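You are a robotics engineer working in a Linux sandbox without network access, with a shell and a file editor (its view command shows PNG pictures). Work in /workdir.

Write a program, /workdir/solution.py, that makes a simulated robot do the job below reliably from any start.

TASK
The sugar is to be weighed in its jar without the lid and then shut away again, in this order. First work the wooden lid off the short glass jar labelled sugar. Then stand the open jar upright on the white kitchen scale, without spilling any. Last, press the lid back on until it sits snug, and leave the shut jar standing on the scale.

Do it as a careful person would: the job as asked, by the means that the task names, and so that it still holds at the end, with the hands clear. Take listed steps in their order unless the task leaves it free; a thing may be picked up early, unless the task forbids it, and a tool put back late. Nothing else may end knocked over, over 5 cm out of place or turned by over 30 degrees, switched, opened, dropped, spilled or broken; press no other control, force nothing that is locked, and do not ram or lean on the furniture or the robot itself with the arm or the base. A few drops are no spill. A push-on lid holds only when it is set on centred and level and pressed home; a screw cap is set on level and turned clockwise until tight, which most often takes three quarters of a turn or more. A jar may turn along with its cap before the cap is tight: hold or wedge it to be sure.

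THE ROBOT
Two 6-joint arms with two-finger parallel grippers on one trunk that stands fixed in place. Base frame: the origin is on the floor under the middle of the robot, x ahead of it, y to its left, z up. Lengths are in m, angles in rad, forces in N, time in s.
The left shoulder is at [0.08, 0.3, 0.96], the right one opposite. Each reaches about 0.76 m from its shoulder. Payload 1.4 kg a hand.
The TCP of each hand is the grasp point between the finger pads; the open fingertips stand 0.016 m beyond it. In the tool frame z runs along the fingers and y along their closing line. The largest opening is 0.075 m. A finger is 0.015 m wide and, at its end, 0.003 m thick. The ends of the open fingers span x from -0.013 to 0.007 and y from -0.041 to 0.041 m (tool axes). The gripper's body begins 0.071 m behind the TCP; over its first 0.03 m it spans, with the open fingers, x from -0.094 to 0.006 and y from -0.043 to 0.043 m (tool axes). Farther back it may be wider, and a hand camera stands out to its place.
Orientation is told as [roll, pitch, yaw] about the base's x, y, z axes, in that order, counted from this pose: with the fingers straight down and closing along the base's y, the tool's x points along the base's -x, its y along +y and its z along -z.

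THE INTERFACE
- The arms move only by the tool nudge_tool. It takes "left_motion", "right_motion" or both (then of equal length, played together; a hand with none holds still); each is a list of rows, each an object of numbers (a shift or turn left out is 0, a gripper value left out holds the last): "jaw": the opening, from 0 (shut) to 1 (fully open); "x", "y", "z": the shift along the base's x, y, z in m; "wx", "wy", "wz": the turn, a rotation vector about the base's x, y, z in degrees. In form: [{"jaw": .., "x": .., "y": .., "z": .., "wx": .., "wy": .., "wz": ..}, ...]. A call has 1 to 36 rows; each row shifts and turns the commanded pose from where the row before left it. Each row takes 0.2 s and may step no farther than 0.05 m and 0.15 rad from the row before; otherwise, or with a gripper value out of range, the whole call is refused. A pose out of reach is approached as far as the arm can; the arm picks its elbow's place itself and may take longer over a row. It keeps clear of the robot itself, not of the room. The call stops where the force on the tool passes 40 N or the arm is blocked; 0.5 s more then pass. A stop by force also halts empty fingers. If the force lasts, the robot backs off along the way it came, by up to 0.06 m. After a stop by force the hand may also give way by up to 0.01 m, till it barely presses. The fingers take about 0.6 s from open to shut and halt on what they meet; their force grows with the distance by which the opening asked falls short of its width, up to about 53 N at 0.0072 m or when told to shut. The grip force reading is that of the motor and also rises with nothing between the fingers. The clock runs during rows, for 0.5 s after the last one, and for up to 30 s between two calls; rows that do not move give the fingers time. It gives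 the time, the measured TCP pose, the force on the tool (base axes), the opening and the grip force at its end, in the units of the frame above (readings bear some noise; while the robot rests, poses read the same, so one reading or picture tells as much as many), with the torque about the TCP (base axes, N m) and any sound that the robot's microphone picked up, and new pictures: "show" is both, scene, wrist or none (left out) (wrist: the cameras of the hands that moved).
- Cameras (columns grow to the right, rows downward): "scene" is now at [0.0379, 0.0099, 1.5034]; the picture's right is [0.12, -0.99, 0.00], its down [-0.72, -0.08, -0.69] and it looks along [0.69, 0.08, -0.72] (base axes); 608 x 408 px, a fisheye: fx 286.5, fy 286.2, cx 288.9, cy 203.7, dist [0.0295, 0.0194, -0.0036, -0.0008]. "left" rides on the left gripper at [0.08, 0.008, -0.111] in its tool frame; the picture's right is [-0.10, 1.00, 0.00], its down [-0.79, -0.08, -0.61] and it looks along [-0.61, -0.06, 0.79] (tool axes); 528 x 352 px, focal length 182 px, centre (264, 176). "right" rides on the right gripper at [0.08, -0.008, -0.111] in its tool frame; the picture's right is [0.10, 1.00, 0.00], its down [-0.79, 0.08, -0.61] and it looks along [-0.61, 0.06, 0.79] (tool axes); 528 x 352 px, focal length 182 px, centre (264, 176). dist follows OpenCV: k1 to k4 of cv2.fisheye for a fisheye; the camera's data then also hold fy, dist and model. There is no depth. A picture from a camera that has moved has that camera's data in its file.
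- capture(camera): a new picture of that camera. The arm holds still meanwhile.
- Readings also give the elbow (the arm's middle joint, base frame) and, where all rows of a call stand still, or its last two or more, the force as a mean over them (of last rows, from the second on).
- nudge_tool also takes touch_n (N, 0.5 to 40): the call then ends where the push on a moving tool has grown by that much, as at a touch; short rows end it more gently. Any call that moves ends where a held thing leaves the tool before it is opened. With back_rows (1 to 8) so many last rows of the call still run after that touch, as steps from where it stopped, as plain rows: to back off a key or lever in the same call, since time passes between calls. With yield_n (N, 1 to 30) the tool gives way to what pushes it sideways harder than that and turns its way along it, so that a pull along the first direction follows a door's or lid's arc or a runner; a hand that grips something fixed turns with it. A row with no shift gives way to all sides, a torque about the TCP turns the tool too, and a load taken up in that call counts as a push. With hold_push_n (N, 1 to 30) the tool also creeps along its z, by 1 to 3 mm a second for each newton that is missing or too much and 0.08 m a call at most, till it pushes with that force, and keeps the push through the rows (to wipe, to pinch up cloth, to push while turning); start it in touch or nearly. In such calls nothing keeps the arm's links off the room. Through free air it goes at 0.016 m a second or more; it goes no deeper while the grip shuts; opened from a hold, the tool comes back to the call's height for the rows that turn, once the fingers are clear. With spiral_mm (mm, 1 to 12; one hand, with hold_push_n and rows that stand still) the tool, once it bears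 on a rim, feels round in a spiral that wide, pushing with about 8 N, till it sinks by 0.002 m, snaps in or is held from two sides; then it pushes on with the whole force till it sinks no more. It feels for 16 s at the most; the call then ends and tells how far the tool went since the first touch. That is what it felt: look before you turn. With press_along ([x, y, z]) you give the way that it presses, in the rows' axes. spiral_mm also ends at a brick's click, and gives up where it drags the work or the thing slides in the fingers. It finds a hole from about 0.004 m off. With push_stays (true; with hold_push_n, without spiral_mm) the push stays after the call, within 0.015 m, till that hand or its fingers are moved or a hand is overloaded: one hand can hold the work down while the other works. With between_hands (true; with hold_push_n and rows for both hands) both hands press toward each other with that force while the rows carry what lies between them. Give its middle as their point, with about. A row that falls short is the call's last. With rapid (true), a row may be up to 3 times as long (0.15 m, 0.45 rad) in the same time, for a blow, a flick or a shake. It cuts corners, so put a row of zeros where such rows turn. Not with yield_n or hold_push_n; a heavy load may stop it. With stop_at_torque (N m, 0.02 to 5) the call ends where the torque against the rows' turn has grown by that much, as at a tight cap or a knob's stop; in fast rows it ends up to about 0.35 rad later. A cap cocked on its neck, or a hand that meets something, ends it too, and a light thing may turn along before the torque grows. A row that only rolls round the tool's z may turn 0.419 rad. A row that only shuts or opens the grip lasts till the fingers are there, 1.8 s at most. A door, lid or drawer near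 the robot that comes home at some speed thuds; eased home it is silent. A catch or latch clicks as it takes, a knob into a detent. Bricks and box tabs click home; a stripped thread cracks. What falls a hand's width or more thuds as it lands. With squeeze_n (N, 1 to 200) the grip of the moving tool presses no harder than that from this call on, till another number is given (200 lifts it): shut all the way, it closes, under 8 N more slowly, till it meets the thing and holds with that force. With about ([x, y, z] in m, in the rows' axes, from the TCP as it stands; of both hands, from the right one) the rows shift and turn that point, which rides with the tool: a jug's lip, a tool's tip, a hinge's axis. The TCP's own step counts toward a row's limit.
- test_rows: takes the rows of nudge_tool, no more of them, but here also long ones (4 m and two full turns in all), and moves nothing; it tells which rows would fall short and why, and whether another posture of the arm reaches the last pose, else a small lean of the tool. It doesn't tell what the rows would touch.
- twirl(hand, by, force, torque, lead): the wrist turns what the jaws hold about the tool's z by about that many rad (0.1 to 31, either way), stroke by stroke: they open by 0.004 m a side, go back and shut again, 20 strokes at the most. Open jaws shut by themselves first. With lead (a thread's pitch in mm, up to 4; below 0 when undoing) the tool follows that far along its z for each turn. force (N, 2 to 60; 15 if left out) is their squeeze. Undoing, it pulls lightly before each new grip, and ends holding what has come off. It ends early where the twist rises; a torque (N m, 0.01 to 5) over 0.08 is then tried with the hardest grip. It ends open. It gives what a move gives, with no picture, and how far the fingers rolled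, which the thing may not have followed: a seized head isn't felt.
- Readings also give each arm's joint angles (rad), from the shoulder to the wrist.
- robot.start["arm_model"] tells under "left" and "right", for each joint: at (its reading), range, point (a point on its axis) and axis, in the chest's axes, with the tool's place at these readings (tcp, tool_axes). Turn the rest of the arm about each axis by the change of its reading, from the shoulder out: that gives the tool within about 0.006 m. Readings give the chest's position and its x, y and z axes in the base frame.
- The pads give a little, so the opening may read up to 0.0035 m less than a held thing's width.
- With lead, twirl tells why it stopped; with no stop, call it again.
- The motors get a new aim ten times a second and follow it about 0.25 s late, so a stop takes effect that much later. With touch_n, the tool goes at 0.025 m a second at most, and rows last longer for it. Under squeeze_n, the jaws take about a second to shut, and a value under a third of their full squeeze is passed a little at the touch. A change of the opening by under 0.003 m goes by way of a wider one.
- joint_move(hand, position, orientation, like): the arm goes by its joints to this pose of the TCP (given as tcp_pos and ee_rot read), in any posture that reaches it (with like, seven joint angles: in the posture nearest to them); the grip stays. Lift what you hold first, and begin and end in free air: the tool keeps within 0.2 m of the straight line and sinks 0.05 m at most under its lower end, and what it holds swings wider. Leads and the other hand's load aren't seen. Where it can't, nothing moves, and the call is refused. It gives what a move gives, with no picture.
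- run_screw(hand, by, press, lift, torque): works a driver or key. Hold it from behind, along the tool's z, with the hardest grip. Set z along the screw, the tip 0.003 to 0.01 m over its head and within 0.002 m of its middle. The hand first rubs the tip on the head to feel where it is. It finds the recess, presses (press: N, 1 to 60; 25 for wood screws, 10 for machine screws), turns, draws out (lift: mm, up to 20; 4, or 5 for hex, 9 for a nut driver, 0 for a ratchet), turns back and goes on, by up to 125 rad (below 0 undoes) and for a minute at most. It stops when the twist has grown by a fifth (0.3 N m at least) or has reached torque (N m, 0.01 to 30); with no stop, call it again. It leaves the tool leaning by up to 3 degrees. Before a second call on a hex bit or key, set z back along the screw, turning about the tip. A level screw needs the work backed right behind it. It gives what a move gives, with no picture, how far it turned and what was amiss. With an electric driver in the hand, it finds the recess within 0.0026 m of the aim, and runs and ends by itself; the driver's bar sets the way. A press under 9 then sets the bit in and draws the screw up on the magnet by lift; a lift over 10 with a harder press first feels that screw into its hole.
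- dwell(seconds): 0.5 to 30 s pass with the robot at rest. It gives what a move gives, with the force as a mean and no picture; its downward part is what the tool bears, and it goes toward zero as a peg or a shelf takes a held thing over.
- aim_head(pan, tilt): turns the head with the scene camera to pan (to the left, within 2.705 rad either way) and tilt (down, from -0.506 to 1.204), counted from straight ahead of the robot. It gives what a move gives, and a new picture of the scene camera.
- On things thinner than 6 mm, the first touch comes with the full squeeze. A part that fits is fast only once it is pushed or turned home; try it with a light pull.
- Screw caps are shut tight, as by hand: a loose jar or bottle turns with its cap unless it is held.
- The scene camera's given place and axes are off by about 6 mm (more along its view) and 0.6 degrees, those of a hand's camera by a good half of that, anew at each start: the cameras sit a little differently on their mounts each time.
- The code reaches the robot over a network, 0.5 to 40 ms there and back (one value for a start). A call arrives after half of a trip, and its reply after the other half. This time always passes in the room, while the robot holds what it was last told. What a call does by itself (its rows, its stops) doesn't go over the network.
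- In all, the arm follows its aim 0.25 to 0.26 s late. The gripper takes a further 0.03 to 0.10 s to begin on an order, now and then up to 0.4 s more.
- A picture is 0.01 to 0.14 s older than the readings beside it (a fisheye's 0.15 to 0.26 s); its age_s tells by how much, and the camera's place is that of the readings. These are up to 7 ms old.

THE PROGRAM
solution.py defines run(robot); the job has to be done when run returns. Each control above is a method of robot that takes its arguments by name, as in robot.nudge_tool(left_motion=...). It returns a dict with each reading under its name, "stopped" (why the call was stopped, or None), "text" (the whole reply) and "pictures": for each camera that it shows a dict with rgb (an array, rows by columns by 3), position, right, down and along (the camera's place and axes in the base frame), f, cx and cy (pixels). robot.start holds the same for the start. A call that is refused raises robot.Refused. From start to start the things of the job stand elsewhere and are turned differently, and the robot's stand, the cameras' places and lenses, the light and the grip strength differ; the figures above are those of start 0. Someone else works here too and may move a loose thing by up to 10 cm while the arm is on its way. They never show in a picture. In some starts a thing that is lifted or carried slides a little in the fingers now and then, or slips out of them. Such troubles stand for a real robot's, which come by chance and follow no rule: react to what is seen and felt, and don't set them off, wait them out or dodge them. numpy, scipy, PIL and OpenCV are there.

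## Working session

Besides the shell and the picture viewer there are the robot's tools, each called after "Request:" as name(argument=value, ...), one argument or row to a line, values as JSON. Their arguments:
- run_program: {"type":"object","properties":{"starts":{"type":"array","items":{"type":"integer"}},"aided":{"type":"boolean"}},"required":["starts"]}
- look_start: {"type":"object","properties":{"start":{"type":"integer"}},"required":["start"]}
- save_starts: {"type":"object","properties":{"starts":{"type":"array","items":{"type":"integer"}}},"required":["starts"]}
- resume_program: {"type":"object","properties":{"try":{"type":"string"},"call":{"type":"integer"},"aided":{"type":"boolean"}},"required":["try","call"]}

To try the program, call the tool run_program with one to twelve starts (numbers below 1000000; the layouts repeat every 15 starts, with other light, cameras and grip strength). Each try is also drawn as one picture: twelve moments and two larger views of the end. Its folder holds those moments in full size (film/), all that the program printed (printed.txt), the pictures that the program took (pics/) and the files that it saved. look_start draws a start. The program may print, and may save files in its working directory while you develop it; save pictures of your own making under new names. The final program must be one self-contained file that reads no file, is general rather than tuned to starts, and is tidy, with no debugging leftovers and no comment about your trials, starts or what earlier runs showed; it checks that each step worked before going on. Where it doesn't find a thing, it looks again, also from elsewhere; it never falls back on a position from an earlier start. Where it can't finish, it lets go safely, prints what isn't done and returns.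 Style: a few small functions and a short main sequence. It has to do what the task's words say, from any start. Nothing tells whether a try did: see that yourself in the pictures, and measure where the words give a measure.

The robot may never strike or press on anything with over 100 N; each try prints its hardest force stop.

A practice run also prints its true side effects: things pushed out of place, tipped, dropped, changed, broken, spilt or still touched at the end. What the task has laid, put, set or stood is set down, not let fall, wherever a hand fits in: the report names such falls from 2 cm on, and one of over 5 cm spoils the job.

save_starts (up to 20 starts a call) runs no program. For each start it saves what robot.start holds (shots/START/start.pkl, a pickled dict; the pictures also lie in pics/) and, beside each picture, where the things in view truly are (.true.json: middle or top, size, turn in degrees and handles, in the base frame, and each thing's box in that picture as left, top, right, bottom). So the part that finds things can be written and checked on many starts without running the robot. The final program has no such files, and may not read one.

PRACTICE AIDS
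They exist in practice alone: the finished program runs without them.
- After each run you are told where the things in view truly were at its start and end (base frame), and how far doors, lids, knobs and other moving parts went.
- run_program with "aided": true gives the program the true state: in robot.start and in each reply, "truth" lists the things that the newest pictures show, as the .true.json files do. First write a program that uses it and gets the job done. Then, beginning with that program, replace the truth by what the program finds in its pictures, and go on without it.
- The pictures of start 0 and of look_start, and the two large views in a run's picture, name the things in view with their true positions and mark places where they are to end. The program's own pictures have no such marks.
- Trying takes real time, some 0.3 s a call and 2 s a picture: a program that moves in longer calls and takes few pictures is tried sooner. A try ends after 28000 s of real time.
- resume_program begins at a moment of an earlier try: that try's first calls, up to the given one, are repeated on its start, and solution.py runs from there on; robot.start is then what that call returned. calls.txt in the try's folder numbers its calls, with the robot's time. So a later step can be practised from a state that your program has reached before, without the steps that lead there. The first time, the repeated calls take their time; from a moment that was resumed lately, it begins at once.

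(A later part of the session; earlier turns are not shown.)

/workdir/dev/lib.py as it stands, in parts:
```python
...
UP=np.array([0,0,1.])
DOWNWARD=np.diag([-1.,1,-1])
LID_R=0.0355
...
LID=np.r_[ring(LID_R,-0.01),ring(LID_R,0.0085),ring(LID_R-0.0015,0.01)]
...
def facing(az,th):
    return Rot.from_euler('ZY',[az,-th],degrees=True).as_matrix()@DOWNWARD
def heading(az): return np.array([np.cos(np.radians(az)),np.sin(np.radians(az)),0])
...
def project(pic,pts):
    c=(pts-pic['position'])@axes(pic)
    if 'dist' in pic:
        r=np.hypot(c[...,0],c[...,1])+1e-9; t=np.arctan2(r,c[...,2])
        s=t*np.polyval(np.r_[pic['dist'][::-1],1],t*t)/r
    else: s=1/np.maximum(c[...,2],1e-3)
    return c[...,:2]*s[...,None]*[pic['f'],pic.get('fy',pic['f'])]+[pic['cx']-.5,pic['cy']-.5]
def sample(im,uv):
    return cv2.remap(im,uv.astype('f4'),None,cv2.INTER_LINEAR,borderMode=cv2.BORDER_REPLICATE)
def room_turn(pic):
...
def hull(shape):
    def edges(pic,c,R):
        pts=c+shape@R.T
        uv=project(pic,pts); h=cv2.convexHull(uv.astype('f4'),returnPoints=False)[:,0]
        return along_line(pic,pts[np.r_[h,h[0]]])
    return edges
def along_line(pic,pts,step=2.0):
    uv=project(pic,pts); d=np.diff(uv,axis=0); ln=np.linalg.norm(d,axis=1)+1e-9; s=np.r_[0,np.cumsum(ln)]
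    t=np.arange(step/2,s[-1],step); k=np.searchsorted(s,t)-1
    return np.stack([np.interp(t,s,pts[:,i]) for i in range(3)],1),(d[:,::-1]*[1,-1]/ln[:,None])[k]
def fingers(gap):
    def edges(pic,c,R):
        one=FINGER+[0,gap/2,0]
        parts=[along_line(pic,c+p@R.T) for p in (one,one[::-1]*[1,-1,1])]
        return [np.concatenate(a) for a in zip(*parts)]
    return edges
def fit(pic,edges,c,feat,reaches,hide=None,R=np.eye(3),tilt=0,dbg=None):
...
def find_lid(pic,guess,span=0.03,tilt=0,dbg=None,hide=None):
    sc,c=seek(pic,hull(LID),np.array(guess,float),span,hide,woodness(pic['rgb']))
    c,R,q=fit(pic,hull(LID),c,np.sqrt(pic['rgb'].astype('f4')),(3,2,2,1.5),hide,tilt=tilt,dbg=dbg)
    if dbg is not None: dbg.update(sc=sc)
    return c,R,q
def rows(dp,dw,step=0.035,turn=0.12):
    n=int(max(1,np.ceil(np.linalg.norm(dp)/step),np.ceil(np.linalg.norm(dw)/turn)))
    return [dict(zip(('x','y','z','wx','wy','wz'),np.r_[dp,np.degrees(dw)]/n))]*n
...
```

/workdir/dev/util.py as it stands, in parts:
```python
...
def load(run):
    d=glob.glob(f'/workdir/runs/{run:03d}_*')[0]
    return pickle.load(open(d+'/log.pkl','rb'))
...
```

View /workdir/view/s.png

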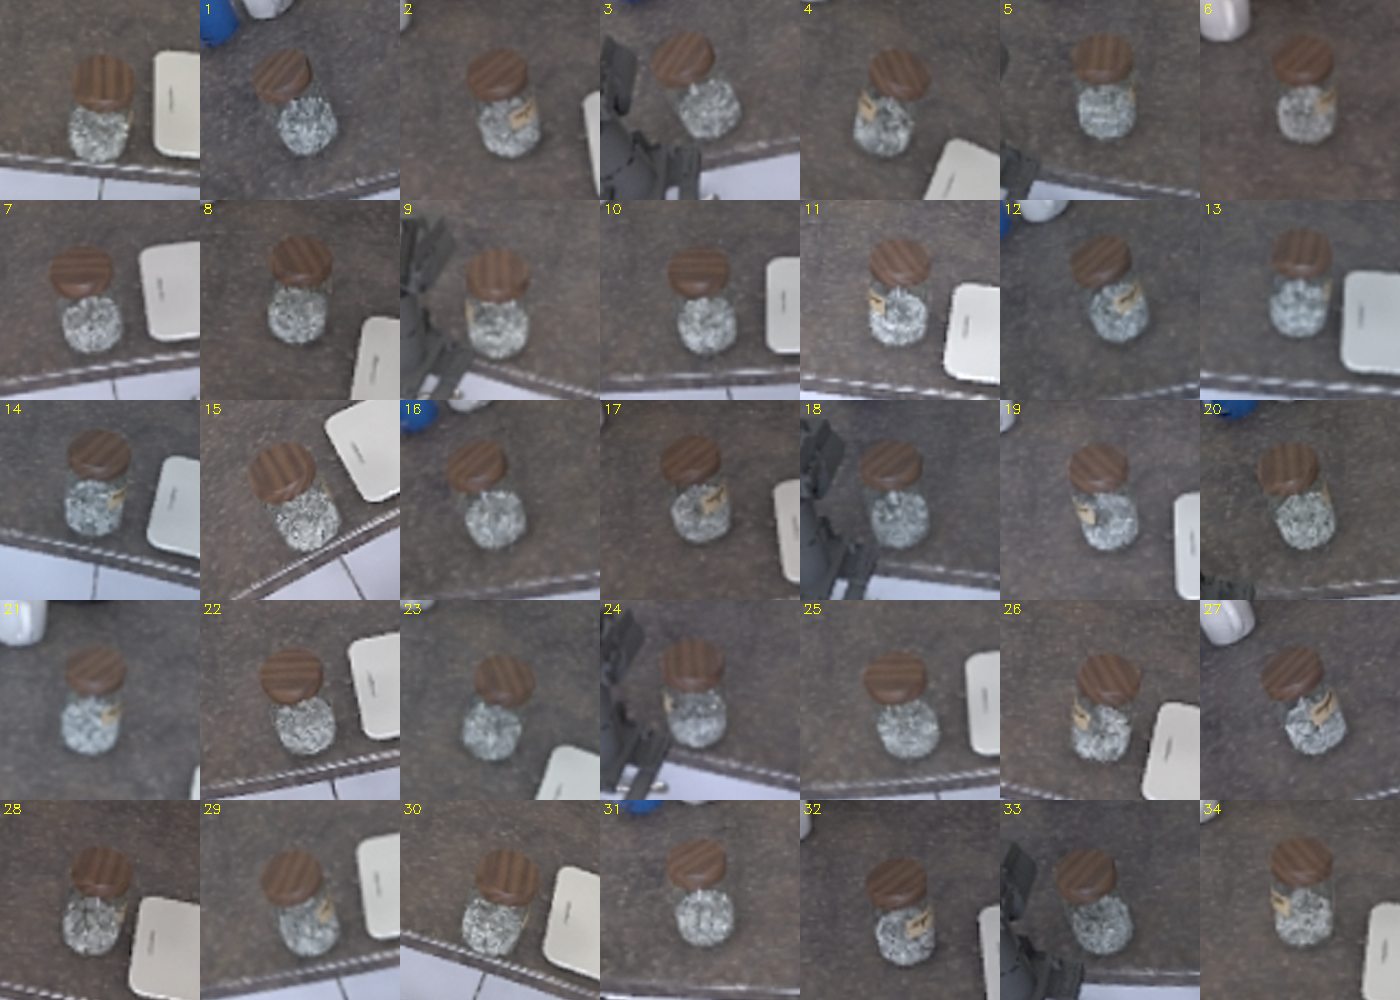

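```bash
cd /workdir/dev; cat > t3.py <<'E'
from util import *
import json
CELL=0.002
def plan(pic,z):
    x,y=np.meshgrid(np.arange(0.35,0.95,CELL),np.arange(-0.5,0.5,CELL),indexing='ij')
    pts=np.stack([x,y,np.full_like(x,z)],-1)
    return sample(pic['rgb'].astype('f4'),project(pic,pts)),pts
def disc(r):
    n=int(0.06/CELL); k=(np.hypot(*np.mgrid[-n:n+1,-n:n+1])<=r/CELL).astype('f4'); return k
def blob(im,r,r0,r1):
    a=disc(r); b=disc(r1)-disc(r0)
    return cv2.filter2D(im,-1,a/a.sum()-b/b.sum())
for s in range(35):
    S=pickle.load(open(f'/workdir/shots/{s}/start.pkl','rb')); pic=S['pictures']['scene']
    T={o['name']:o for o in json.load(open(f'/workdir/shots/{s}/pics/000_scene.true.json'))['things']}
    im,pts=plan(pic,0.88+0.11); L=np.log(cv2.GaussianBlur(im,(0,0),1)+6)
    top=np.median(L[(pts[...,0]>0.55)&(pts[...,0]<0.75)&(np.abs(pts[...,1])<0.3)],axis=0); L-=top
    wood=(np.interp(L[...,0]-L[...,1],[0.05,0.14,0.36,0.5],[0,1,1,0])*np.interp(np.abs(L.mean(2)+0.1),[0.4,0.7],[1,0])).astype('f4')
    a=blob(wood,0.034,0.044,0.056)
    im2,_=plan(pic,0.88+0.022); g=np.log(im2.min(2)+6)-top.min()
    b=blob(np.interp(g,[0.1,0.45],[0,1]).astype('f4'),0.03,0.046,0.058)
    out=[]
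    for sc in (a,b,np.minimum(a,b)):
        i=np.unravel_index(np.argmax(sc),sc.shape)
        s2=np.where(np.linalg.norm(pts-pts[i],axis=2)<0.06,0,sc); j=np.unravel_index(np.argmax(s2),sc.shape)
        out+=[(pts[i]-T['sugar jar']['centre'])[:2]*1000,'%.2f %.2f'%(sc[i],s2[j])]
    m=np.linalg.norm(pts-pts[i],axis=2)<0.025
    print(s,*out,np.round(np.median(L[m],axis=0),2).tolist(),round(float(np.median(g[m])),2),np.exp(top))
E
python3 t3.py
```

```text
0 [-15.  -4.] 0.99 0.27 [-23.  -2.] 0.83 0.73 [-23.  -2.] 0.83 0.19 [0.10999999940395355, -0.10000000149011612, -0.27000001072883606] 0.61 [66.4 61.2 59.1]
1 [-8.  5.] 0.95 0.22 [276.  77.] 0.96 0.79 [-8.  9.] 0.79 0.20 [0.09000000357627869, -0.07999999821186066, -0.2199999988079071] 0.55 [63.3 60.4 63.1]
2 [-10.  -4.] 0.97 0.26 [-10.   0.] 0.90 0.73 [-10.   0.] 0.90 0.19 [0.07999999821186066, -0.10999999940395355, -0.25999999046325684] 0.55 [65.2 59.4 59.6]
3 [20.  6.] 0.92 0.19 [364.  66.] 0.95 0.84 [20.  6.] 0.84 0.11 [0.09000000357627869, -0.07000000029802322, -0.20999999344348907] 0.54 [69.4 63.8 64.3]
4 [-17.   6.] 0.97 0.20 [-15.  10.] 0.77 0.73 [-15.  10.] 0.77 0.14 [0.07999999821186066, -0.10000000149011612, -0.25999999046325684] 0.55 [63.  58.3 57.8]
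5 [19.  0.] 0.98 0.29 [19.  4.] 0.94 0.76 [19.  4.] 0.94 0.19 [0.09000000357627869, -0.09000000357627869, -0.25] 0.61 [62.6 58.9 58.6]
6 [13. -4.] 0.95 0.25 [15.  0.] 0.90 0.81 [15.  0.] 0.90 0.23 [0.05999999865889549, -0.11999999731779099, -0.2800000011920929] 0.57 [60.8 53.9 53.5]
7 [-1. 17.] 0.97 0.31 [ 1. 17.] 0.91 0.87 [ 1. 17.] 0.91 0.15 [0.05999999865889549, -0.11999999731779099, -0.27000001072883606] 0.64 [65.8 60.  61.1]
8 [13.  3.] 0.96 0.35 [13.  3.] 0.92 0.73 [13.  3.] 0.92 0.13 [0.05999999865889549, -0.12999999523162842, -0.27000001072883606] 0.65 [59.9 54.3 53.7]
9 [-9.  0.] 0.99 0.26 [-11.  -4.] 0.84 0.73 [-11.  -4.] 0.84 0.12 [0.07000000029802322, -0.10999999940395355, -0.25] 0.58 [75.9 69.8 69.2]
10 [-5. -3.] 0.97 0.26 [303. 197.] 1.00 0.93 [-3. -1.] 0.93 0.17 [0.05999999865889549, -0.10999999940395355, -0.27000001072883606] 0.69 [64.8 60.1 61.1]
11 [8. 3.] 0.94 0.22 [272. 405.] 0.89 0.77 [8. 1.] 0.77 0.16 [0.05000000074505806, -0.11999999731779099, -0.27000001072883606] 0.58 [82.5 76.9 79.4]
12 [ 12. -12.] 0.97 0.24 [224. 362.] 0.82 0.81 [ 12. -10.] 0.81 0.24 [0.07999999821186066, -0.10000000149011612, -0.25999999046325684] 0.57 [58.2 57.1 59.5]
13 [26.  0.] 0.94 0.26 [ 266. -536.] 0.89 0.82 [24.  4.] 0.82 0.13 [0.009999999776482582, -0.17000000178813934, -0.33000001311302185] 0.62 [63.1 62.1 65.6]
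14 [23.  8.] 0.95 0.27 [369. 222.] 1.00 0.85 [25.  8.] 0.85 0.14 [0.05999999865889549, -0.11999999731779099, -0.2800000011920929] 0.57 [59.7 58.8 61.9]
15 [7. 4.] 0.98 0.30 [5. 4.] 0.84 0.73 [5. 4.] 0.84 0.17 [0.07000000029802322, -0.12999999523162842, -0.2800000011920929] 0.56 [74.  68.3 69. ]
16 [ 8. 19.] 0.91 0.24 [10. 19.] 0.82 0.82 [10. 19.] 0.82 0.19 [0.07999999821186066, -0.09000000357627869, -0.23999999463558197] 0.64 [65.7 60.4 59.9]
17 [16.  6.] 0.95 0.29 [-38. 426.] 0.94 0.78 [14. 10.] 0.78 0.16 [0.05999999865889549, -0.11999999731779099, -0.28999999165534973] 0.55 [59.3 53.6 53.3]
18 [4. 8.] 0.94 0.26 [4. 8.] 0.85 0.73 [4. 8.] 0.85 0.13 [0.09000000357627869, -0.07999999821186066, -0.2199999988079071] 0.54 [58.1 56.6 59.7]
19 [ 1. -4.] 0.97 0.23 [-201. -550.] 0.74 0.74 [1. 0.] 0.74 0.13 [0.05999999865889549, -0.11999999731779099, -0.27000001072883606] 0.52 [70.6 67.3 71. ]
20 [1. 4.] 0.97 0.26 [5. 6.] 0.91 0.76 [5. 6.] 0.91 0.17 [0.07999999821186066, -0.10000000149011612, -0.23999999463558197] 0.62 [60.  56.6 55.8]
21 [-9.  6.] 0.96 0.19 [-7.  8.] 0.92 0.78 [-7.  8.] 0.92 0.16 [0.07000000029802322, -0.10000000149011612, -0.25999999046325684] 0.59 [68.8 67.2 70.6]
22 [-7.  3.] 0.99 0.26 [-9.  1.] 0.95 0.74 [-9.  1.] 0.95 0.16 [0.07999999821186066, -0.10000000149011612, -0.25] 0.59 [70.8 65.  65.7]
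23 [-19.  -1.] 0.98 0.15 [-17.  -1.] 0.90 0.74 [-17.  -1.] 0.90 0.10 [0.09000000357627869, -0.09000000357627869, -0.23999999463558197] 0.58 [65.  62.5 63.2]
24 [ 5. 10.] 0.97 0.31 [3. 8.] 0.77 0.72 [3. 8.] 0.77 0.12 [0.07999999821186066, -0.09000000357627869, -0.23999999463558197] 0.51 [64.  59.1 61.8]
25 [-13.  -3.] 0.99 0.22 [307. 197.] 0.99 0.92 [-15.   1.] 0.92 0.16 [0.07999999821186066, -0.09000000357627869, -0.25] 0.58 [68.3 63.9 65. ]
26 [-18.  -9.] 0.97 0.27 [-16.  -9.] 0.87 0.83 [-16.  -9.] 0.87 0.13 [0.05999999865889549, -0.10999999940395355, -0.27000001072883606] 0.58 [69.  63.  63.2]
27 [-10.  -4.] 0.97 0.29 [-10.  -2.] 0.85 0.79 [-10.  -2.] 0.85 0.15 [0.07000000029802322, -0.10000000149011612, -0.25] 0.65 [61.2 57.6 60.7]
28 [-8.  2.] 0.97 0.28 [264. 224.] 1.00 0.84 [-8.  6.] 0.84 0.16 [0.029999999329447746, -0.1599999964237213, -0.3199999928474426] 0.57 [62.9 55.8 55. ]
29 [-9.  0.] 0.99 0.27 [-11.   2.] 0.89 0.73 [-11.   2.] 0.89 0.13 [0.10000000149011612, -0.09000000357627869, -0.25] 0.49 [70.  65.4 65.5]
30 [-9. -2.] 0.99 0.31 [-15.  -2.] 0.83 0.74 [-15.  -2.] 0.83 0.21 [0.10000000149011612, -0.09000000357627869, -0.25999999046325684] 0.67 [68.9 63.2 61.7]
31 [8. 1.] 0.93 0.20 [10.  3.] 0.89 0.66 [10.  3.] 0.89 0.14 [0.07000000029802322, -0.09000000357627869, -0.23999999463558197] 0.62 [73.9 67.4 67.3]
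32 [-26.   0.] 0.97 0.23 [-24.   2.] 0.91 0.80 [-24.   2.] 0.91 0.19 [0.05999999865889549, -0.11999999731779099, -0.28999999165534973] 0.67 [56.3 52.  53.8]
33 [-6.  6.] 0.96 0.23 [-8.  2.] 0.82 0.73 [-8.  2.] 0.82 0.14 [0.10999999940395355, -0.05999999865889549, -0.20999999344348907] 0.54 [53.6 51.  52.7]
34 [11.  0.] 0.93 0.23 [5. 0.] 0.83 0.82 [5. 0.] 0.83 0.12 [0.07999999821186066, -0.10000000149011612, -0.25] 0.68 [64.9 59.6 58.8]
```

```bash
cd /workdir; head -c 1500 runs/006_start7/calls.txt; echo; python3 - <<'E'
import pickle
L=pickle.load(open('/workdir/runs/006_start7/log.pkl','rb'))
print(L[5]['text']); print(len(L))
E
```

```text
1 1.9 s nudge_tool
2 3.6 s nudge_tool
3 6.3 s nudge_tool
4 7.1 s nudge_tool
5 9.3 s nudge_tool
6 10.0 s nudge_tool
7 10.8 s nudge_tool
8 12.3 s nudge_tool
9 13.1 s nudge_tool
10 13.8 s nudge_tool
11 14.6 s nudge_tool
12 16.1 s nudge_tool
13 16.9 s nudge_tool
14 17.7 s nudge_tool
15 18.4 s nudge_tool
16 19.1 s nudge_tool
17 19.9 s nudge_tool
18 20.6 s nudge_tool
19 21.4 s nudge_tool
20 22.9 s nudge_tool
21 23.6 s nudge_tool
22 25.1 s nudge_tool
23 25.8 s nudge_tool
24 28.1 s nudge_tool
25 28.9 s nudge_tool
26 29.9 s nudge_tool
27 30.6 s nudge_tool
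28 31.4 s nudge_tool
29 32.1 s nudge_tool
30 35.9 s nudge_tool
31 36.6 s nudge_tool
32 38.4 s nudge_tool
33 39.2 s nudge_tool
34 39.9 s nudge_tool
35 41.4 s nudge_tool
36 42.1 s nudge_tool
37 42.8 s nudge_tool
38 43.6 s nudge_tool

time: 10.0
left_tcp_pos: [0.5358, 0.0661, 1.0034]
left_ee_rot: [0.248, -1.414, -0.735]
left_contact_force: [-2.3, 1.4, -0.4]
left_ft_torque: [0.04, 0.1, 0.04]
left_finger_gap: 0.0753
left_grip_force: 0.0
left_joint angles: [0.449, 0.248, 0.0, 2.117, -0.642, 1.536, -0.044]
left_elbow: [0.135, 0.2641, 1.2185]
right_tcp_pos: [0.3601, -0.3023, 1.0474]
right_ee_rot: [-0.007, -0.341, 0.0]
right_contact_force: [-0.5, -0.2, -2.4]
right_ft_torque: [-0.04, -0.01, -0.01]
right_finger_gap: 0.0749
right_grip_force: 0.1
right_joint angles: [-0.003, -0.01, 0.0, 1.562, 1.248, 1.576, -0.003]
right_elbow: [0.0782, -0.3021, 1.2256]
left joints allow a turn about the tool's z of: [1.92, -2.094]
chest position: [0.0001, -0.0001, 0.96]
chest axes: [[1.0, 0.0, 0.0], [0.0, 1.0, 0.0], [0.0, 0.0, 1.0]]
head pan, tilt: [-0.157, 1.147]
38
```

```bash
cd /workdir/dev; python3 - <<'E'
s=open('lib.py').read()
head=s[:s.index('def rows(')]
head=head.replace('''def along_line(''','''def lid_edges(pic,c,R):
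    eye=(pic['position']-c)@R; mid=np.arctan2(eye[1],eye[0]); half=np.arccos(LID_R/max(np.hypot(*eye[:2]),LID_R))
    def arc(t0,t1,z,r=LID_R):
        t=mid+np.linspace(t0,t1,24); return np.c_[r*np.cos(t),r*np.sin(t),np.full(24,z)]
    top=arc(half,-half,0.0095,LID_R-0.0005) if eye[2]<0.01 else arc(half,2*np.pi-half,0.0095,LID_R-0.0005)
    low=arc(-half,half,-0.01)
    return along_line(pic,c+np.r_[low,top,low[:1]]@R.T)
def along_line(''').replace('hull(LID)','lid_edges')
open('lib2.py','w').write(head+'''
import copy
def rows(dp,dw=np.zeros(3),step=0.035,turn=0.12):
    n=int(max(1,np.ceil(np.linalg.norm(dp)/step),np.ceil(np.linalg.norm(dw)/turn)))
    return [dict(zip(('x','y','z','wx','wy','wz'),np.r_[dp,np.degrees(dw)]/n))]*n
LOG=[]; STATE={}; G={}; HANDS={}; BASE=[0]
class Rec:
    def __init__(s,robot): s.robot=robot; s.start=robot.start; s.last=robot.start; s.Refused=robot.Refused
    def __getattr__(s,k):
        def call(**kw):
            snap()
            r=getattr(s.robot,k)(**kw); r['args']=(k,kw); r['n']=BASE[0]+len(LOG)+1; LOG.append(r)
            if 'time' in r: s.last=r
            extra=[l for l in r['text'].split('\\n') if not l.startswith(('left_','right_','chest','head','time','left joints','right joints'))]
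            if extra or r['stopped']: print('   !!',r['n'],r['stopped'],extra)
            return r
        return call
def snap():
    STATE[BASE[0]+len(LOG)]=copy.deepcopy((G,{n:{k:v for k,v in h.__dict__.items() if k not in('robot','pic')} for n,h in HANDS.items()}))
def restore(robot,run,call):
    import glob
    g,h=pickle.load(open(glob.glob(f'/workdir/runs/{run:03d}_*')[0]+'/state.pkl','rb'))[call]
    G.update(g); BASE[0]=call
    for n in h: Hand(robot,n).__dict__.update(h[n])
    return HANDS['left'],HANDS['right']
class Hand:
    def __init__(s,robot,name):
        s.robot,s.name=robot,name; HANDS[name]=s
        s.turn=np.eye(3); s.mount=np.zeros(3); s.lead=np.zeros(6)
    def calibrate(s):
        pic=s.r['pictures'][s.name]; s.model=s.r['arm_model'][s.name]
        c,_,q=fit(pic,fingers(s.gap),s.pos,np.sqrt(pic['rgb'].astype('f4').mean(2)),(10,8,6,4,3,2,2),R=s.rot)
        s.mount=(s.pos-c)@s.rot
        print(s.name,'mount',s.mount*1e3,q)
    r=property(lambda s:s.robot.last)
    pos=property(lambda s:np.array(s.r[s.name+'_tcp_pos']))
    rot=property(lambda s:s.turn@Rot.from_euler('xyz',s.r[s.name+'_ee_rot']).as_matrix()@DOWNWARD)
    gap=property(lambda s:s.r[s.name+'_finger_gap'])
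    force=property(lambda s:np.array(s.r[s.name+'_contact_force']))
    def play(s,rw,**kw):
        return s.robot.nudge_tool(**{s.name+'_motion':rw},**kw)
    def miss(s,P,A):
        return np.r_[P-s.pos,s.turn.T@Rot.from_matrix(A@s.rot.T).as_rotvec()]
    def go(s,P,A=None,step=0.035,**kw):
        A=s.rot if A is None else A
        e=s.miss(P,A)
        s.play(rows(e[:3]-s.lead[:3],e[3:]-s.lead[3:],step)+[{}],**kw)
        s.lead=s.miss(P,A)
        if s.r['stopped']: s.lead[:]=0
    def settle(s,P,A,tol=0.001,n=8,mask=1):
        for i in range(n):
            e=s.miss(P,A)*mask
            if np.linalg.norm(e[:3])<tol and np.linalg.norm(e[3:])<0.012: break
            s.play(rows(e[:3],e[3:]))
        s.lead=np.zeros(6); e=s.miss(P,A)
        print('     settled',s.r.get('n'),s.name,i,e[:3]*1e3,np.degrees(e[3:]),s.force)
    def look(s):
        s.play([{}],show='wrist')
        pic=s.r['pictures'][s.name]; s.turn=np.eye(3); A=s.rot
        s.turn,sd=room_turn(pic)
        s.pic=dict(pic,position=s.pos+s.turn@(pic['position']-s.pos+A@s.mount),**{k:s.turn@pic[k] for k in ('right','down','along')})
        s.r['view']=dict(s.pic,rgb=None,hand=s.name,tcp=s.pos,rot=s.rot)
        print('  look',s.r['n'],s.name,'turn',np.degrees(Rot.from_matrix(s.turn).as_rotvec()),round(sd,2))
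        return s.pic
    def say(s,tag):
        z=s.rot[:,2]
        print(tag,s.r.get('n'),s.name,'t',s.r['time'],s.pos*1e3,'az %.1f th %.1f roll %.1f'%(np.degrees(np.arctan2(z[1],z[0])),np.degrees(np.arccos(-z[2])),np.degrees(s.rot[2,1])),'F',s.force,'T',s.r[s.name+'_ft_torque'],'gap',s.gap,s.r[s.name+'_grip_force'])
def truth(r,name):
    return ([o for o in r.get('truth',[]) if o['name']==name] or [None])[0]
def tell(r):
    print('      true',[(o['centre'],o['tilt']) for n in ('sugar jar','sugar jar lid') for o in [truth(r,n)] if o])
def run(robot):
    try: main(Rec(robot))
    finally:
        snap(); pickle.dump(LOG,open('log.pkl','wb')); pickle.dump(STATE,open('state.pkl','wb'))
''')
E
cat > e6.py <<'E'
def show(H,lid,q,az): print('lid',lid*1e3,round(q,2),'rel',(lid-H.pos)@Rot.from_euler('z',az,degrees=True).as_matrix()*1e3); tell(H.r)
def lower(H,P,A,extra=3):
    stuck=0
    for i in range(20):
        z=H.pos[2]; e=H.miss(P,A); e[2]=-0.005
        H.play(rows(e[:3],e[3:])); H.say('  lower')
        stuck=stuck+1 if H.pos[2]>z-0.0015 and H.pos[2]<P[2]+0.005 else 0
        if stuck>=extra: break
def lift(H,P,A):
    for i in range(20):
        e=H.miss(P,A)
        if e[2]<0.002: break
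        e[2]=min(e[2],0.008); H.play(rows(e[:3],e[3:])); H.say('  lift')
    H.lead[:]=0
def fetch(robot,L,R):
    lid=np.array(truth(robot.start,'sugar jar lid')['centre']); true=lid.copy()
    sc=np.array(truth(robot.start,'kitchen scale')['centre'])
    L.go(np.array([0.36,0.3,1.05]),facing(0,20)); R.go(np.array([0.36,-0.3,1.05]),facing(0,20))
    robot.aim_head(pan=0,tilt=0.85)
    L.go(np.array([sc[0]-0.17,sc[1]+0.22,1.12]),facing(-15,35)); L.look()
    az=np.degrees(np.arctan2(lid[1]-0.3,lid[0]-0.06)); A=facing(az,68); d=heading(az)
    L.go(lid-0.1*d+0.03*UP,A)
    for back,up in ((0.06,-0.03),(0.03,-0.042),(0.007,-0.042)):
        lid,_,q=find_lid(L.look(),lid); show(L,lid,q,az)
        P=lid-back*d+up*UP
        L.go(P,A,step=0.015); L.settle(P,A)
    l2,_,q=find_lid(L.look(),lid,0.01); show(L,l2,q,az)
    L.play([{'jaw':0},{},{}]); L.say('gripped')
    bias=lid-true; print('bias',bias*1e3)
    G.update(z0=lid[2]-0.107,scale=sc+bias)
    lift(L,P+0.015*UP,A); L.look(); tell(L.r)
    W=np.array([G['scale'][0]-0.05,G['scale'][1]+0.166,G['z0']]); G['W']=W
    A=facing(-40,68); P=W+0.065*UP-0.007*heading(-40)
    L.go(P+0.015*UP,A,step=0.02); L.look(); tell(L.r); L.settle(P+0.012*UP,A,0.002)
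    lower(L,P,A); L.look(); tell(L.r)
    G['W']=L.pos+0.007*heading(-40)-0.065*UP; print('W',G['W']*1e3,W*1e3)
    L.play([{'jaw':1},{},{}]); L.say('opened'); L.lead[:]=0
def hold(robot,L,R):
    W=G['W']
    for th,h in ((80,0.05),(90,0.035),(90,0.022)):
        A=facing(-40,th); P=W+h*UP-0.007*heading(-40)
        L.go(P,A,step=0.01); L.settle(P,A,0.002)
    L.look(); tell(L.r); L.settle(P,A)
    L.play([{'jaw':0},{},{}]); L.say('gripped')
def pull(robot,L,R):
    lid=G['W']+0.107*UP; az=70; A=facing(az,78); d=heading(az)
    R.go(lid-0.12*d+0.04*UP,A)
    for back,up in ((0.06,0.01),(0.03,0.002),(0.006,0.002)):
        lid,_,q=find_lid(R.look(),lid); show(R,lid,q,az)
        P=lid-back*d+up*UP
        R.go(P,A,step=0.015); R.settle(P,A)
    l2,_,q=find_lid(R.look(),lid,0.01); show(R,l2,q,az)
    R.play([{'jaw':0},{},{}]); R.say('gripped'); L.say('')
    PL,AL,PR=L.pos,L.rot,R.pos
    for i in range(30):
        a=L.miss(PL,AL); a[2]=min(a[2],-0.004); b=R.miss(PR,A); b[2]=0.004
        r=robot.nudge_tool(left_motion=rows(a[:3],a[3:],1,1),right_motion=rows(b[:3],b[3:],1,1)); L.say('  pull'); R.say('      ')
        if r.get('heard') or R.pos[2]>PR[2]+0.02: break
    R.look(); tell(R.r)
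    R.lead[:]=0; R.go(R.pos+0.02*UP,A,step=0.01); R.look(); tell(R.r)
    robot.aim_head(pan=0,tilt=0.85)
def main(robot):
    L,R=Hand(robot,'left'),Hand(robot,'right')
    L.calibrate(); R.calibrate()
    fetch(robot,L,R); hold(robot,L,R); pull(robot,L,R)
E
cat lib2.py e6.py > ../solution.py; python3 -m py_compile ../solution.py
```

```text
(no output)
```

Request:
run_program(
  starts=[4,11],
  aided=true,
)

```text
start 4: the program ran to its end; ended at 97 s after 102 calls; force stops 0; side effects: jar sugar is still touched; jar sugar/cap is still touched; picture: runs/009_start4/film.png
truly, at the start (base frame, m): sugar jar middle [0.673, 0.11, 0.934], turned -143.0 degrees; kitchen scale pan top [0.63, -0.062, 0.898], turned 0.0 degrees; kitchen scale tare button middle [0.685, -0.166, 0.899], slid to -0.0 (shut 0.0, open 0.002); kitchen scale middle [0.63, -0.08, 0.889], turned 0.0 degrees; sugar jar lid middle [0.673, 0.11, 0.987], turned -143.0 degrees; cutlery drawer middle [0.748, 0.385, 0.743], slid to 0.0 (shut 0.0, open 0.4)
truly, at the end (base frame, m): sugar jar middle [0.584, 0.083, 0.934], turned -166.0 degrees; kitchen scale pan top [0.63, -0.062, 0.898], turned 0.0 degrees; sugar jar lid middle [0.583, 0.084, 0.997], turned -165.0 degrees; kitchen scale middle [0.63, -0.08, 0.889], turned 0.0 degrees; cutlery drawer middle [0.748, 0.385, 0.743], slid to 0.0 (shut 0.0, open 0.4); mug middle [0.915, 0.305, 0.927], turned -155.0 degrees; mug middle [0.885, 0.405, 0.927], turned 170.0 degrees
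truly, parts that move: kitchen scale tare button slides from 0 (shut) to 2 (open) mm: -0 at the start, -0 to -0 on the way, -0 at the end; cutlery drawer slides from 0 (shut) to 400 (open) mm: 0 at the start, 0 to 0 on the way, 0 at the end; kettle switch turns from 0 (shut) to 14 (open) degrees: 0 at the start, 0 to 0 on the way, 0 at the end
1 right t 87.3 [ 566.2   96.  1020.3] az 69.8 th 77.6 roll 0.0 F [ 0.3  0.5 -5. ] T [0.03, -0.77, -0.08] gap 0.0695 57.1
  pull 92 left t 88.0 [584.2  86.3 895. ] az -40.0 th 90.7 roll 0.0 F [-4.9  1.2  6.1] T [-0.25, 0.44, -0.11] gap 0.0713 56.8
       92 right t 88.0 [ 566.2   95.6 1020.3] az 69.8 th 77.6 roll 0.0 F [ 0.3  0.6 -4.3] T [0.03, -0.76, -0.09] gap 0.0695 57.0
  pull 93 left t 88.8 [584.8  86.9 895. ] az -40.0 th 90.6 roll 0.2 F [-5.7  2.1  6.3] T [-0.32, 0.47, -0.01] gap 0.0713 57.4
       93 right t 88.8 [ 566.2   95.9 1021.1] az 69.6 th 77.7 roll 0.0 F [ 0.6  0.  -6.3] T [0.07, -0.88, -0.01] gap 0.0695 56.5
  pull 94 left t 89.5 [585.   87.1 894.7] az -39.9 th 90.7 roll 0.2 F [-6.9  1.2  9.5] T [-0.24, 0.58, 0.0] gap 0.0713 56.9
       94 right t 89.5 [ 566.3   95.5 1021.2] az 69.7 th 77.7 roll 0.2 F [ 1.6 -0.3 -5.7] T [0.01, -0.97, -0.05] gap 0.0695 56.8
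  pull 95 left t 90.2 [585.3  87.2 894.7] az -40.0 th 90.7 roll 0.4 F [-5.   1.7  8.3] T [-0.28, 0.63, 0.01] gap 0.0713 57.4
       95 right t 90.2 [ 566.3   95.2 1021.3] az 69.7 th 77.5 roll 0.2 F [-6.2 -3.4 -7. ] T [0.12, -0.96, -0.1] gap 0.0695 56.9
  pull 96 left t 91.0 [585.   86.4 894.7] az -40.0 th 90.7 roll 0.4 F [-4.1  1.3  8.5] T [-0.27, 0.55, -0.1] gap 0.0713 57.3
       96 right t 91.0 [ 566.4   95.1 1021.6] az 69.7 th 77.5 roll 0.3 F [-2.9 -1.7 -7.8] T [0.08, -0.98, -0.15] gap 0.0695 56.7
  pull 97 left t 91.7 [585.2  87.  894.5] az -40.0 th 90.7 roll 0.4 F [-2.7  0.8  9.1] T [-0.19, 0.65, -0.05] gap 0.0713 57.0
       97 right t 91.7 [ 566.3   95.4 1022.2] az 69.7 th 77.5 roll 0.2 F [ 0.5  1.2 -8.1] T [0.09, -0.93, -0.13] gap 0.0695 56.5
   !! 98 stopped in row 1 (right hand): the arm was blocked; the commanded pose is now the measured one ['heard: pop', 'stops so far: 1', 'stopped in row 1 (right hand): the arm was blocked; the commanded pose is now the measured one']
  pull 98 left t 93.0 [585.4  86.3 896.8] az -40.3 th 91.3 roll 0.3 F [-0.2 -0.5 -0.3] T [-0.11, -0.11, -0.01] gap 0.0713 56.4
       98 right t 93.0 [ 567.3   94.4 1019.1] az 69.5 th 77.3 roll 0.2 F [-1.  -0.8 -1. ] T [0.02, -0.02, -0.02] gap 0.0695 57.1
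   !! 99 None ['stops so far: 1']
  look 99 right turn [-3.3  7.6  0.6] 0.34
      true [([0.584, 0.083, 0.934], 1), ([0.584, 0.083, 0.987], 1)]
   !! 100 None ['stops so far: 1']
   !! 101 None ['stops so far: 1']
  look 101 right turn [-3.5  8.2  1.6] 0.36
      true [([0.584, 0.083, 0.934], 1), ([0.583, 0.084, 0.996], 1)]
   !! 102 None ['stops so far: 1']

start 11: the program ran to its end; ended at 90 s after 95 calls; force stops 0; side effects: jar sugar is still touched; jar sugar/cap is still touched; picture: runs/009_start11/film.png
truly, at the start (base frame, m): sugar jar middle [0.676, 0.093, 0.934], turned -146.0 degrees; kitchen scale pan top [0.68, -0.062, 0.898], turned 0.0 degrees; kitchen scale middle [0.68, -0.08, 0.889], turned 0.0 degrees; sugar jar lid middle [0.676, 0.093, 0.987], turned -146.0 degrees; kitchen scale tare button middle [0.735, -0.166, 0.899], slid to -0.0 (shut 0.0, open 0.002); cutlery drawer middle [0.798, 0.385, 0.743], slid to 0.0 (shut 0.0, open 0.4)
truly, at the end (base frame, m): sugar jar middle [0.632, 0.086, 0.934], turned -168.0 degrees; sugar jar lid middle [0.63, 0.087, 1.032], turned -167.0 degrees; kitchen scale middle [0.68, -0.08, 0.889], turned 0.0 degrees; cutlery drawer middle [0.798, 0.385, 0.743], slid to 0.0 (shut 0.0, open 0.4); mug middle [0.965, 0.305, 0.927], turned -155.0 degrees; mug middle [0.935, 0.405, 0.927], turned 170.0 degrees; kettle switch middle [1.063, 0.213, 0.918], turned to 0.0 degrees (shut 0.0, open 14.0)
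truly, parts that move: kitchen scale tare button slides from 0 (shut) to 2 (open) mm: -0 at the start, -0 to -0 on the way, -0 at the end; cutlery drawer slides from 0 (shut) to 400 (open) mm: 0 at the start, 0 to 0 on the way, 0 at the end; kettle switch turns from 0 (shut) to 14 (open) degrees: 0 at the start, 0 to 0 on the way, 0 at the end
az -39.5 th 70.0 roll 0.7 F [-2.7  0.1 -0.6] T [0.06, 0.13, 0.02] gap 0.0748 0.1
     settled 55 left 2 [ 0.3 -0.1  1.6] [ 0.2 -0.3  0.4] [-0.1 -0.5  1.7]
     settled 58 left 2 [0.9 0.  1.6] [-0.  -0.2  0.1] [-1.2 -0.4  0.3]
     settled 61 left 2 [ 0.1 -0.1  0.4] [ 0.2  0.3 -0.1] [-3.9  1.8  2.2]
  look 62 left turn [-0.1  4.   0.6] 0.44
      true [([0.633, 0.086, 0.934], 0), ([0.633, 0.086, 0.987], 0)]
     settled 67 left 5 [ 0.2 -0.5  0.2] [-0.  -0.1  0.1] [ 0.8 -1.  -1.9]
gripped 68 left t 62.6 [625.1  86.8 915.3] az -40.2 th 89.9 roll -0.1 F [ 3.1 -0.9 -0.3] T [-0.1, -0.11, -0.01] gap 0.0705 53.8
  look 70 right turn [-2.3  4.6 -2.5] 0.32
lid [ 623.5   86.8 1005.4] 0.79 rel [125.4   8.1 -35.2]
      true [([0.633, 0.086, 0.934], 0), ([0.633, 0.086, 0.987], 0)]
     settled 74 right 3 [-0.4 -0.5  0.2] [-0.   0.  -0.1] [-2.6 -2.8  0.4]
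  look 75 right turn [-2.4  4.7 -2.3] 0.3
lid [ 622.3   86.2 1006.6] 0.77 rel [58.5  1.1 -8.7]
      true [([0.633, 0.086, 0.934], 0), ([0.633, 0.086, 0.987], 0)]
     settled 77 right 1 [-0.4 -0.4  0.8] [ 0.3 -0.2 -0.1] [-7.4 -2.5 -0.2]
  look 78 right turn [-2.6  4.7 -2.4] 0.35
lid [ 622.6   86.3 1007.9] 0.59 rel [29.7 -0.  -0.1]
      true [([0.633, 0.086, 0.934], 0), ([0.633, 0.086, 0.987], 0)]
     settled 87 right 7 [ 0.1 -0.5 -1. ] [-0.1  0.1 -0. ] [ 6.7  3.4 -0.7]
  look 88 right turn [-2.7  4.5 -2.6] 0.36
lid [ 623.1   86.2 1009.8] 0.53 rel [ 5.6 -0.8 -1.1]
      true [([0.633, 0.086, 0.934], 0), ([0.633, 0.086, 0.987], 0)]
   !! 89 None ['heard: pop']
gripped 89 right t 84.1 [ 620.6   81.1 1014.1] az 69.7 th 78.3 roll -0.6 F [ 3.3  1.8 -0.4] T [0.03, -0.03, -0.03] gap 0.0697 54.1
 89 left t 84.1 [624.7  86.8 915.2] az -40.2 th 89.8 roll -0.1 F [ 2.6 -0.2  0.4] T [0.02, -0.05, 0.01] gap 0.0705 54.3
  pull 90 left t 84.8 [624.5  86.8 914.5] az -40.2 th 89.7 roll -0.1 F [ 0.6 -0.6  0.9] T [0.02, 0.04, 0.03] gap 0.0705 53.8
       90 right t 84.8 [ 619.4   81.  1023.7] az 70.1 th 78.3 roll -0.5 F [ 1.  -0.4 -1. ] T [0.02, -0.06, 0.02] gap 0.0697 53.6
  pull 91 left t 85.8 [624.5  86.9 914.1] az -40.2 th 89.7 roll -0.1 F [-2.6  0.2  1.5] T [0.05, 0.12, 0.05] gap 0.0705 54.0
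       91 right t 85.8 [ 619.3   81.4 1036.1] az 70.1 th 78.4 roll -0.7 F [5.1 2.3 1. ] T [-0.01, 0.03, 0.0] gap 0.0697 53.8
  look 92 right turn [-2.6  4.5 -2.6] 0.36
      true [([0.632, 0.086, 0.934], 0), ([0.631, 0.087, 1.013], 1)]
  look 94 right turn [-2.6  4.5 -2.5] 0.32
      true [([0.632, 0.086, 0.934], 0), ([0.63, 0.087, 1.032], 0)]
```

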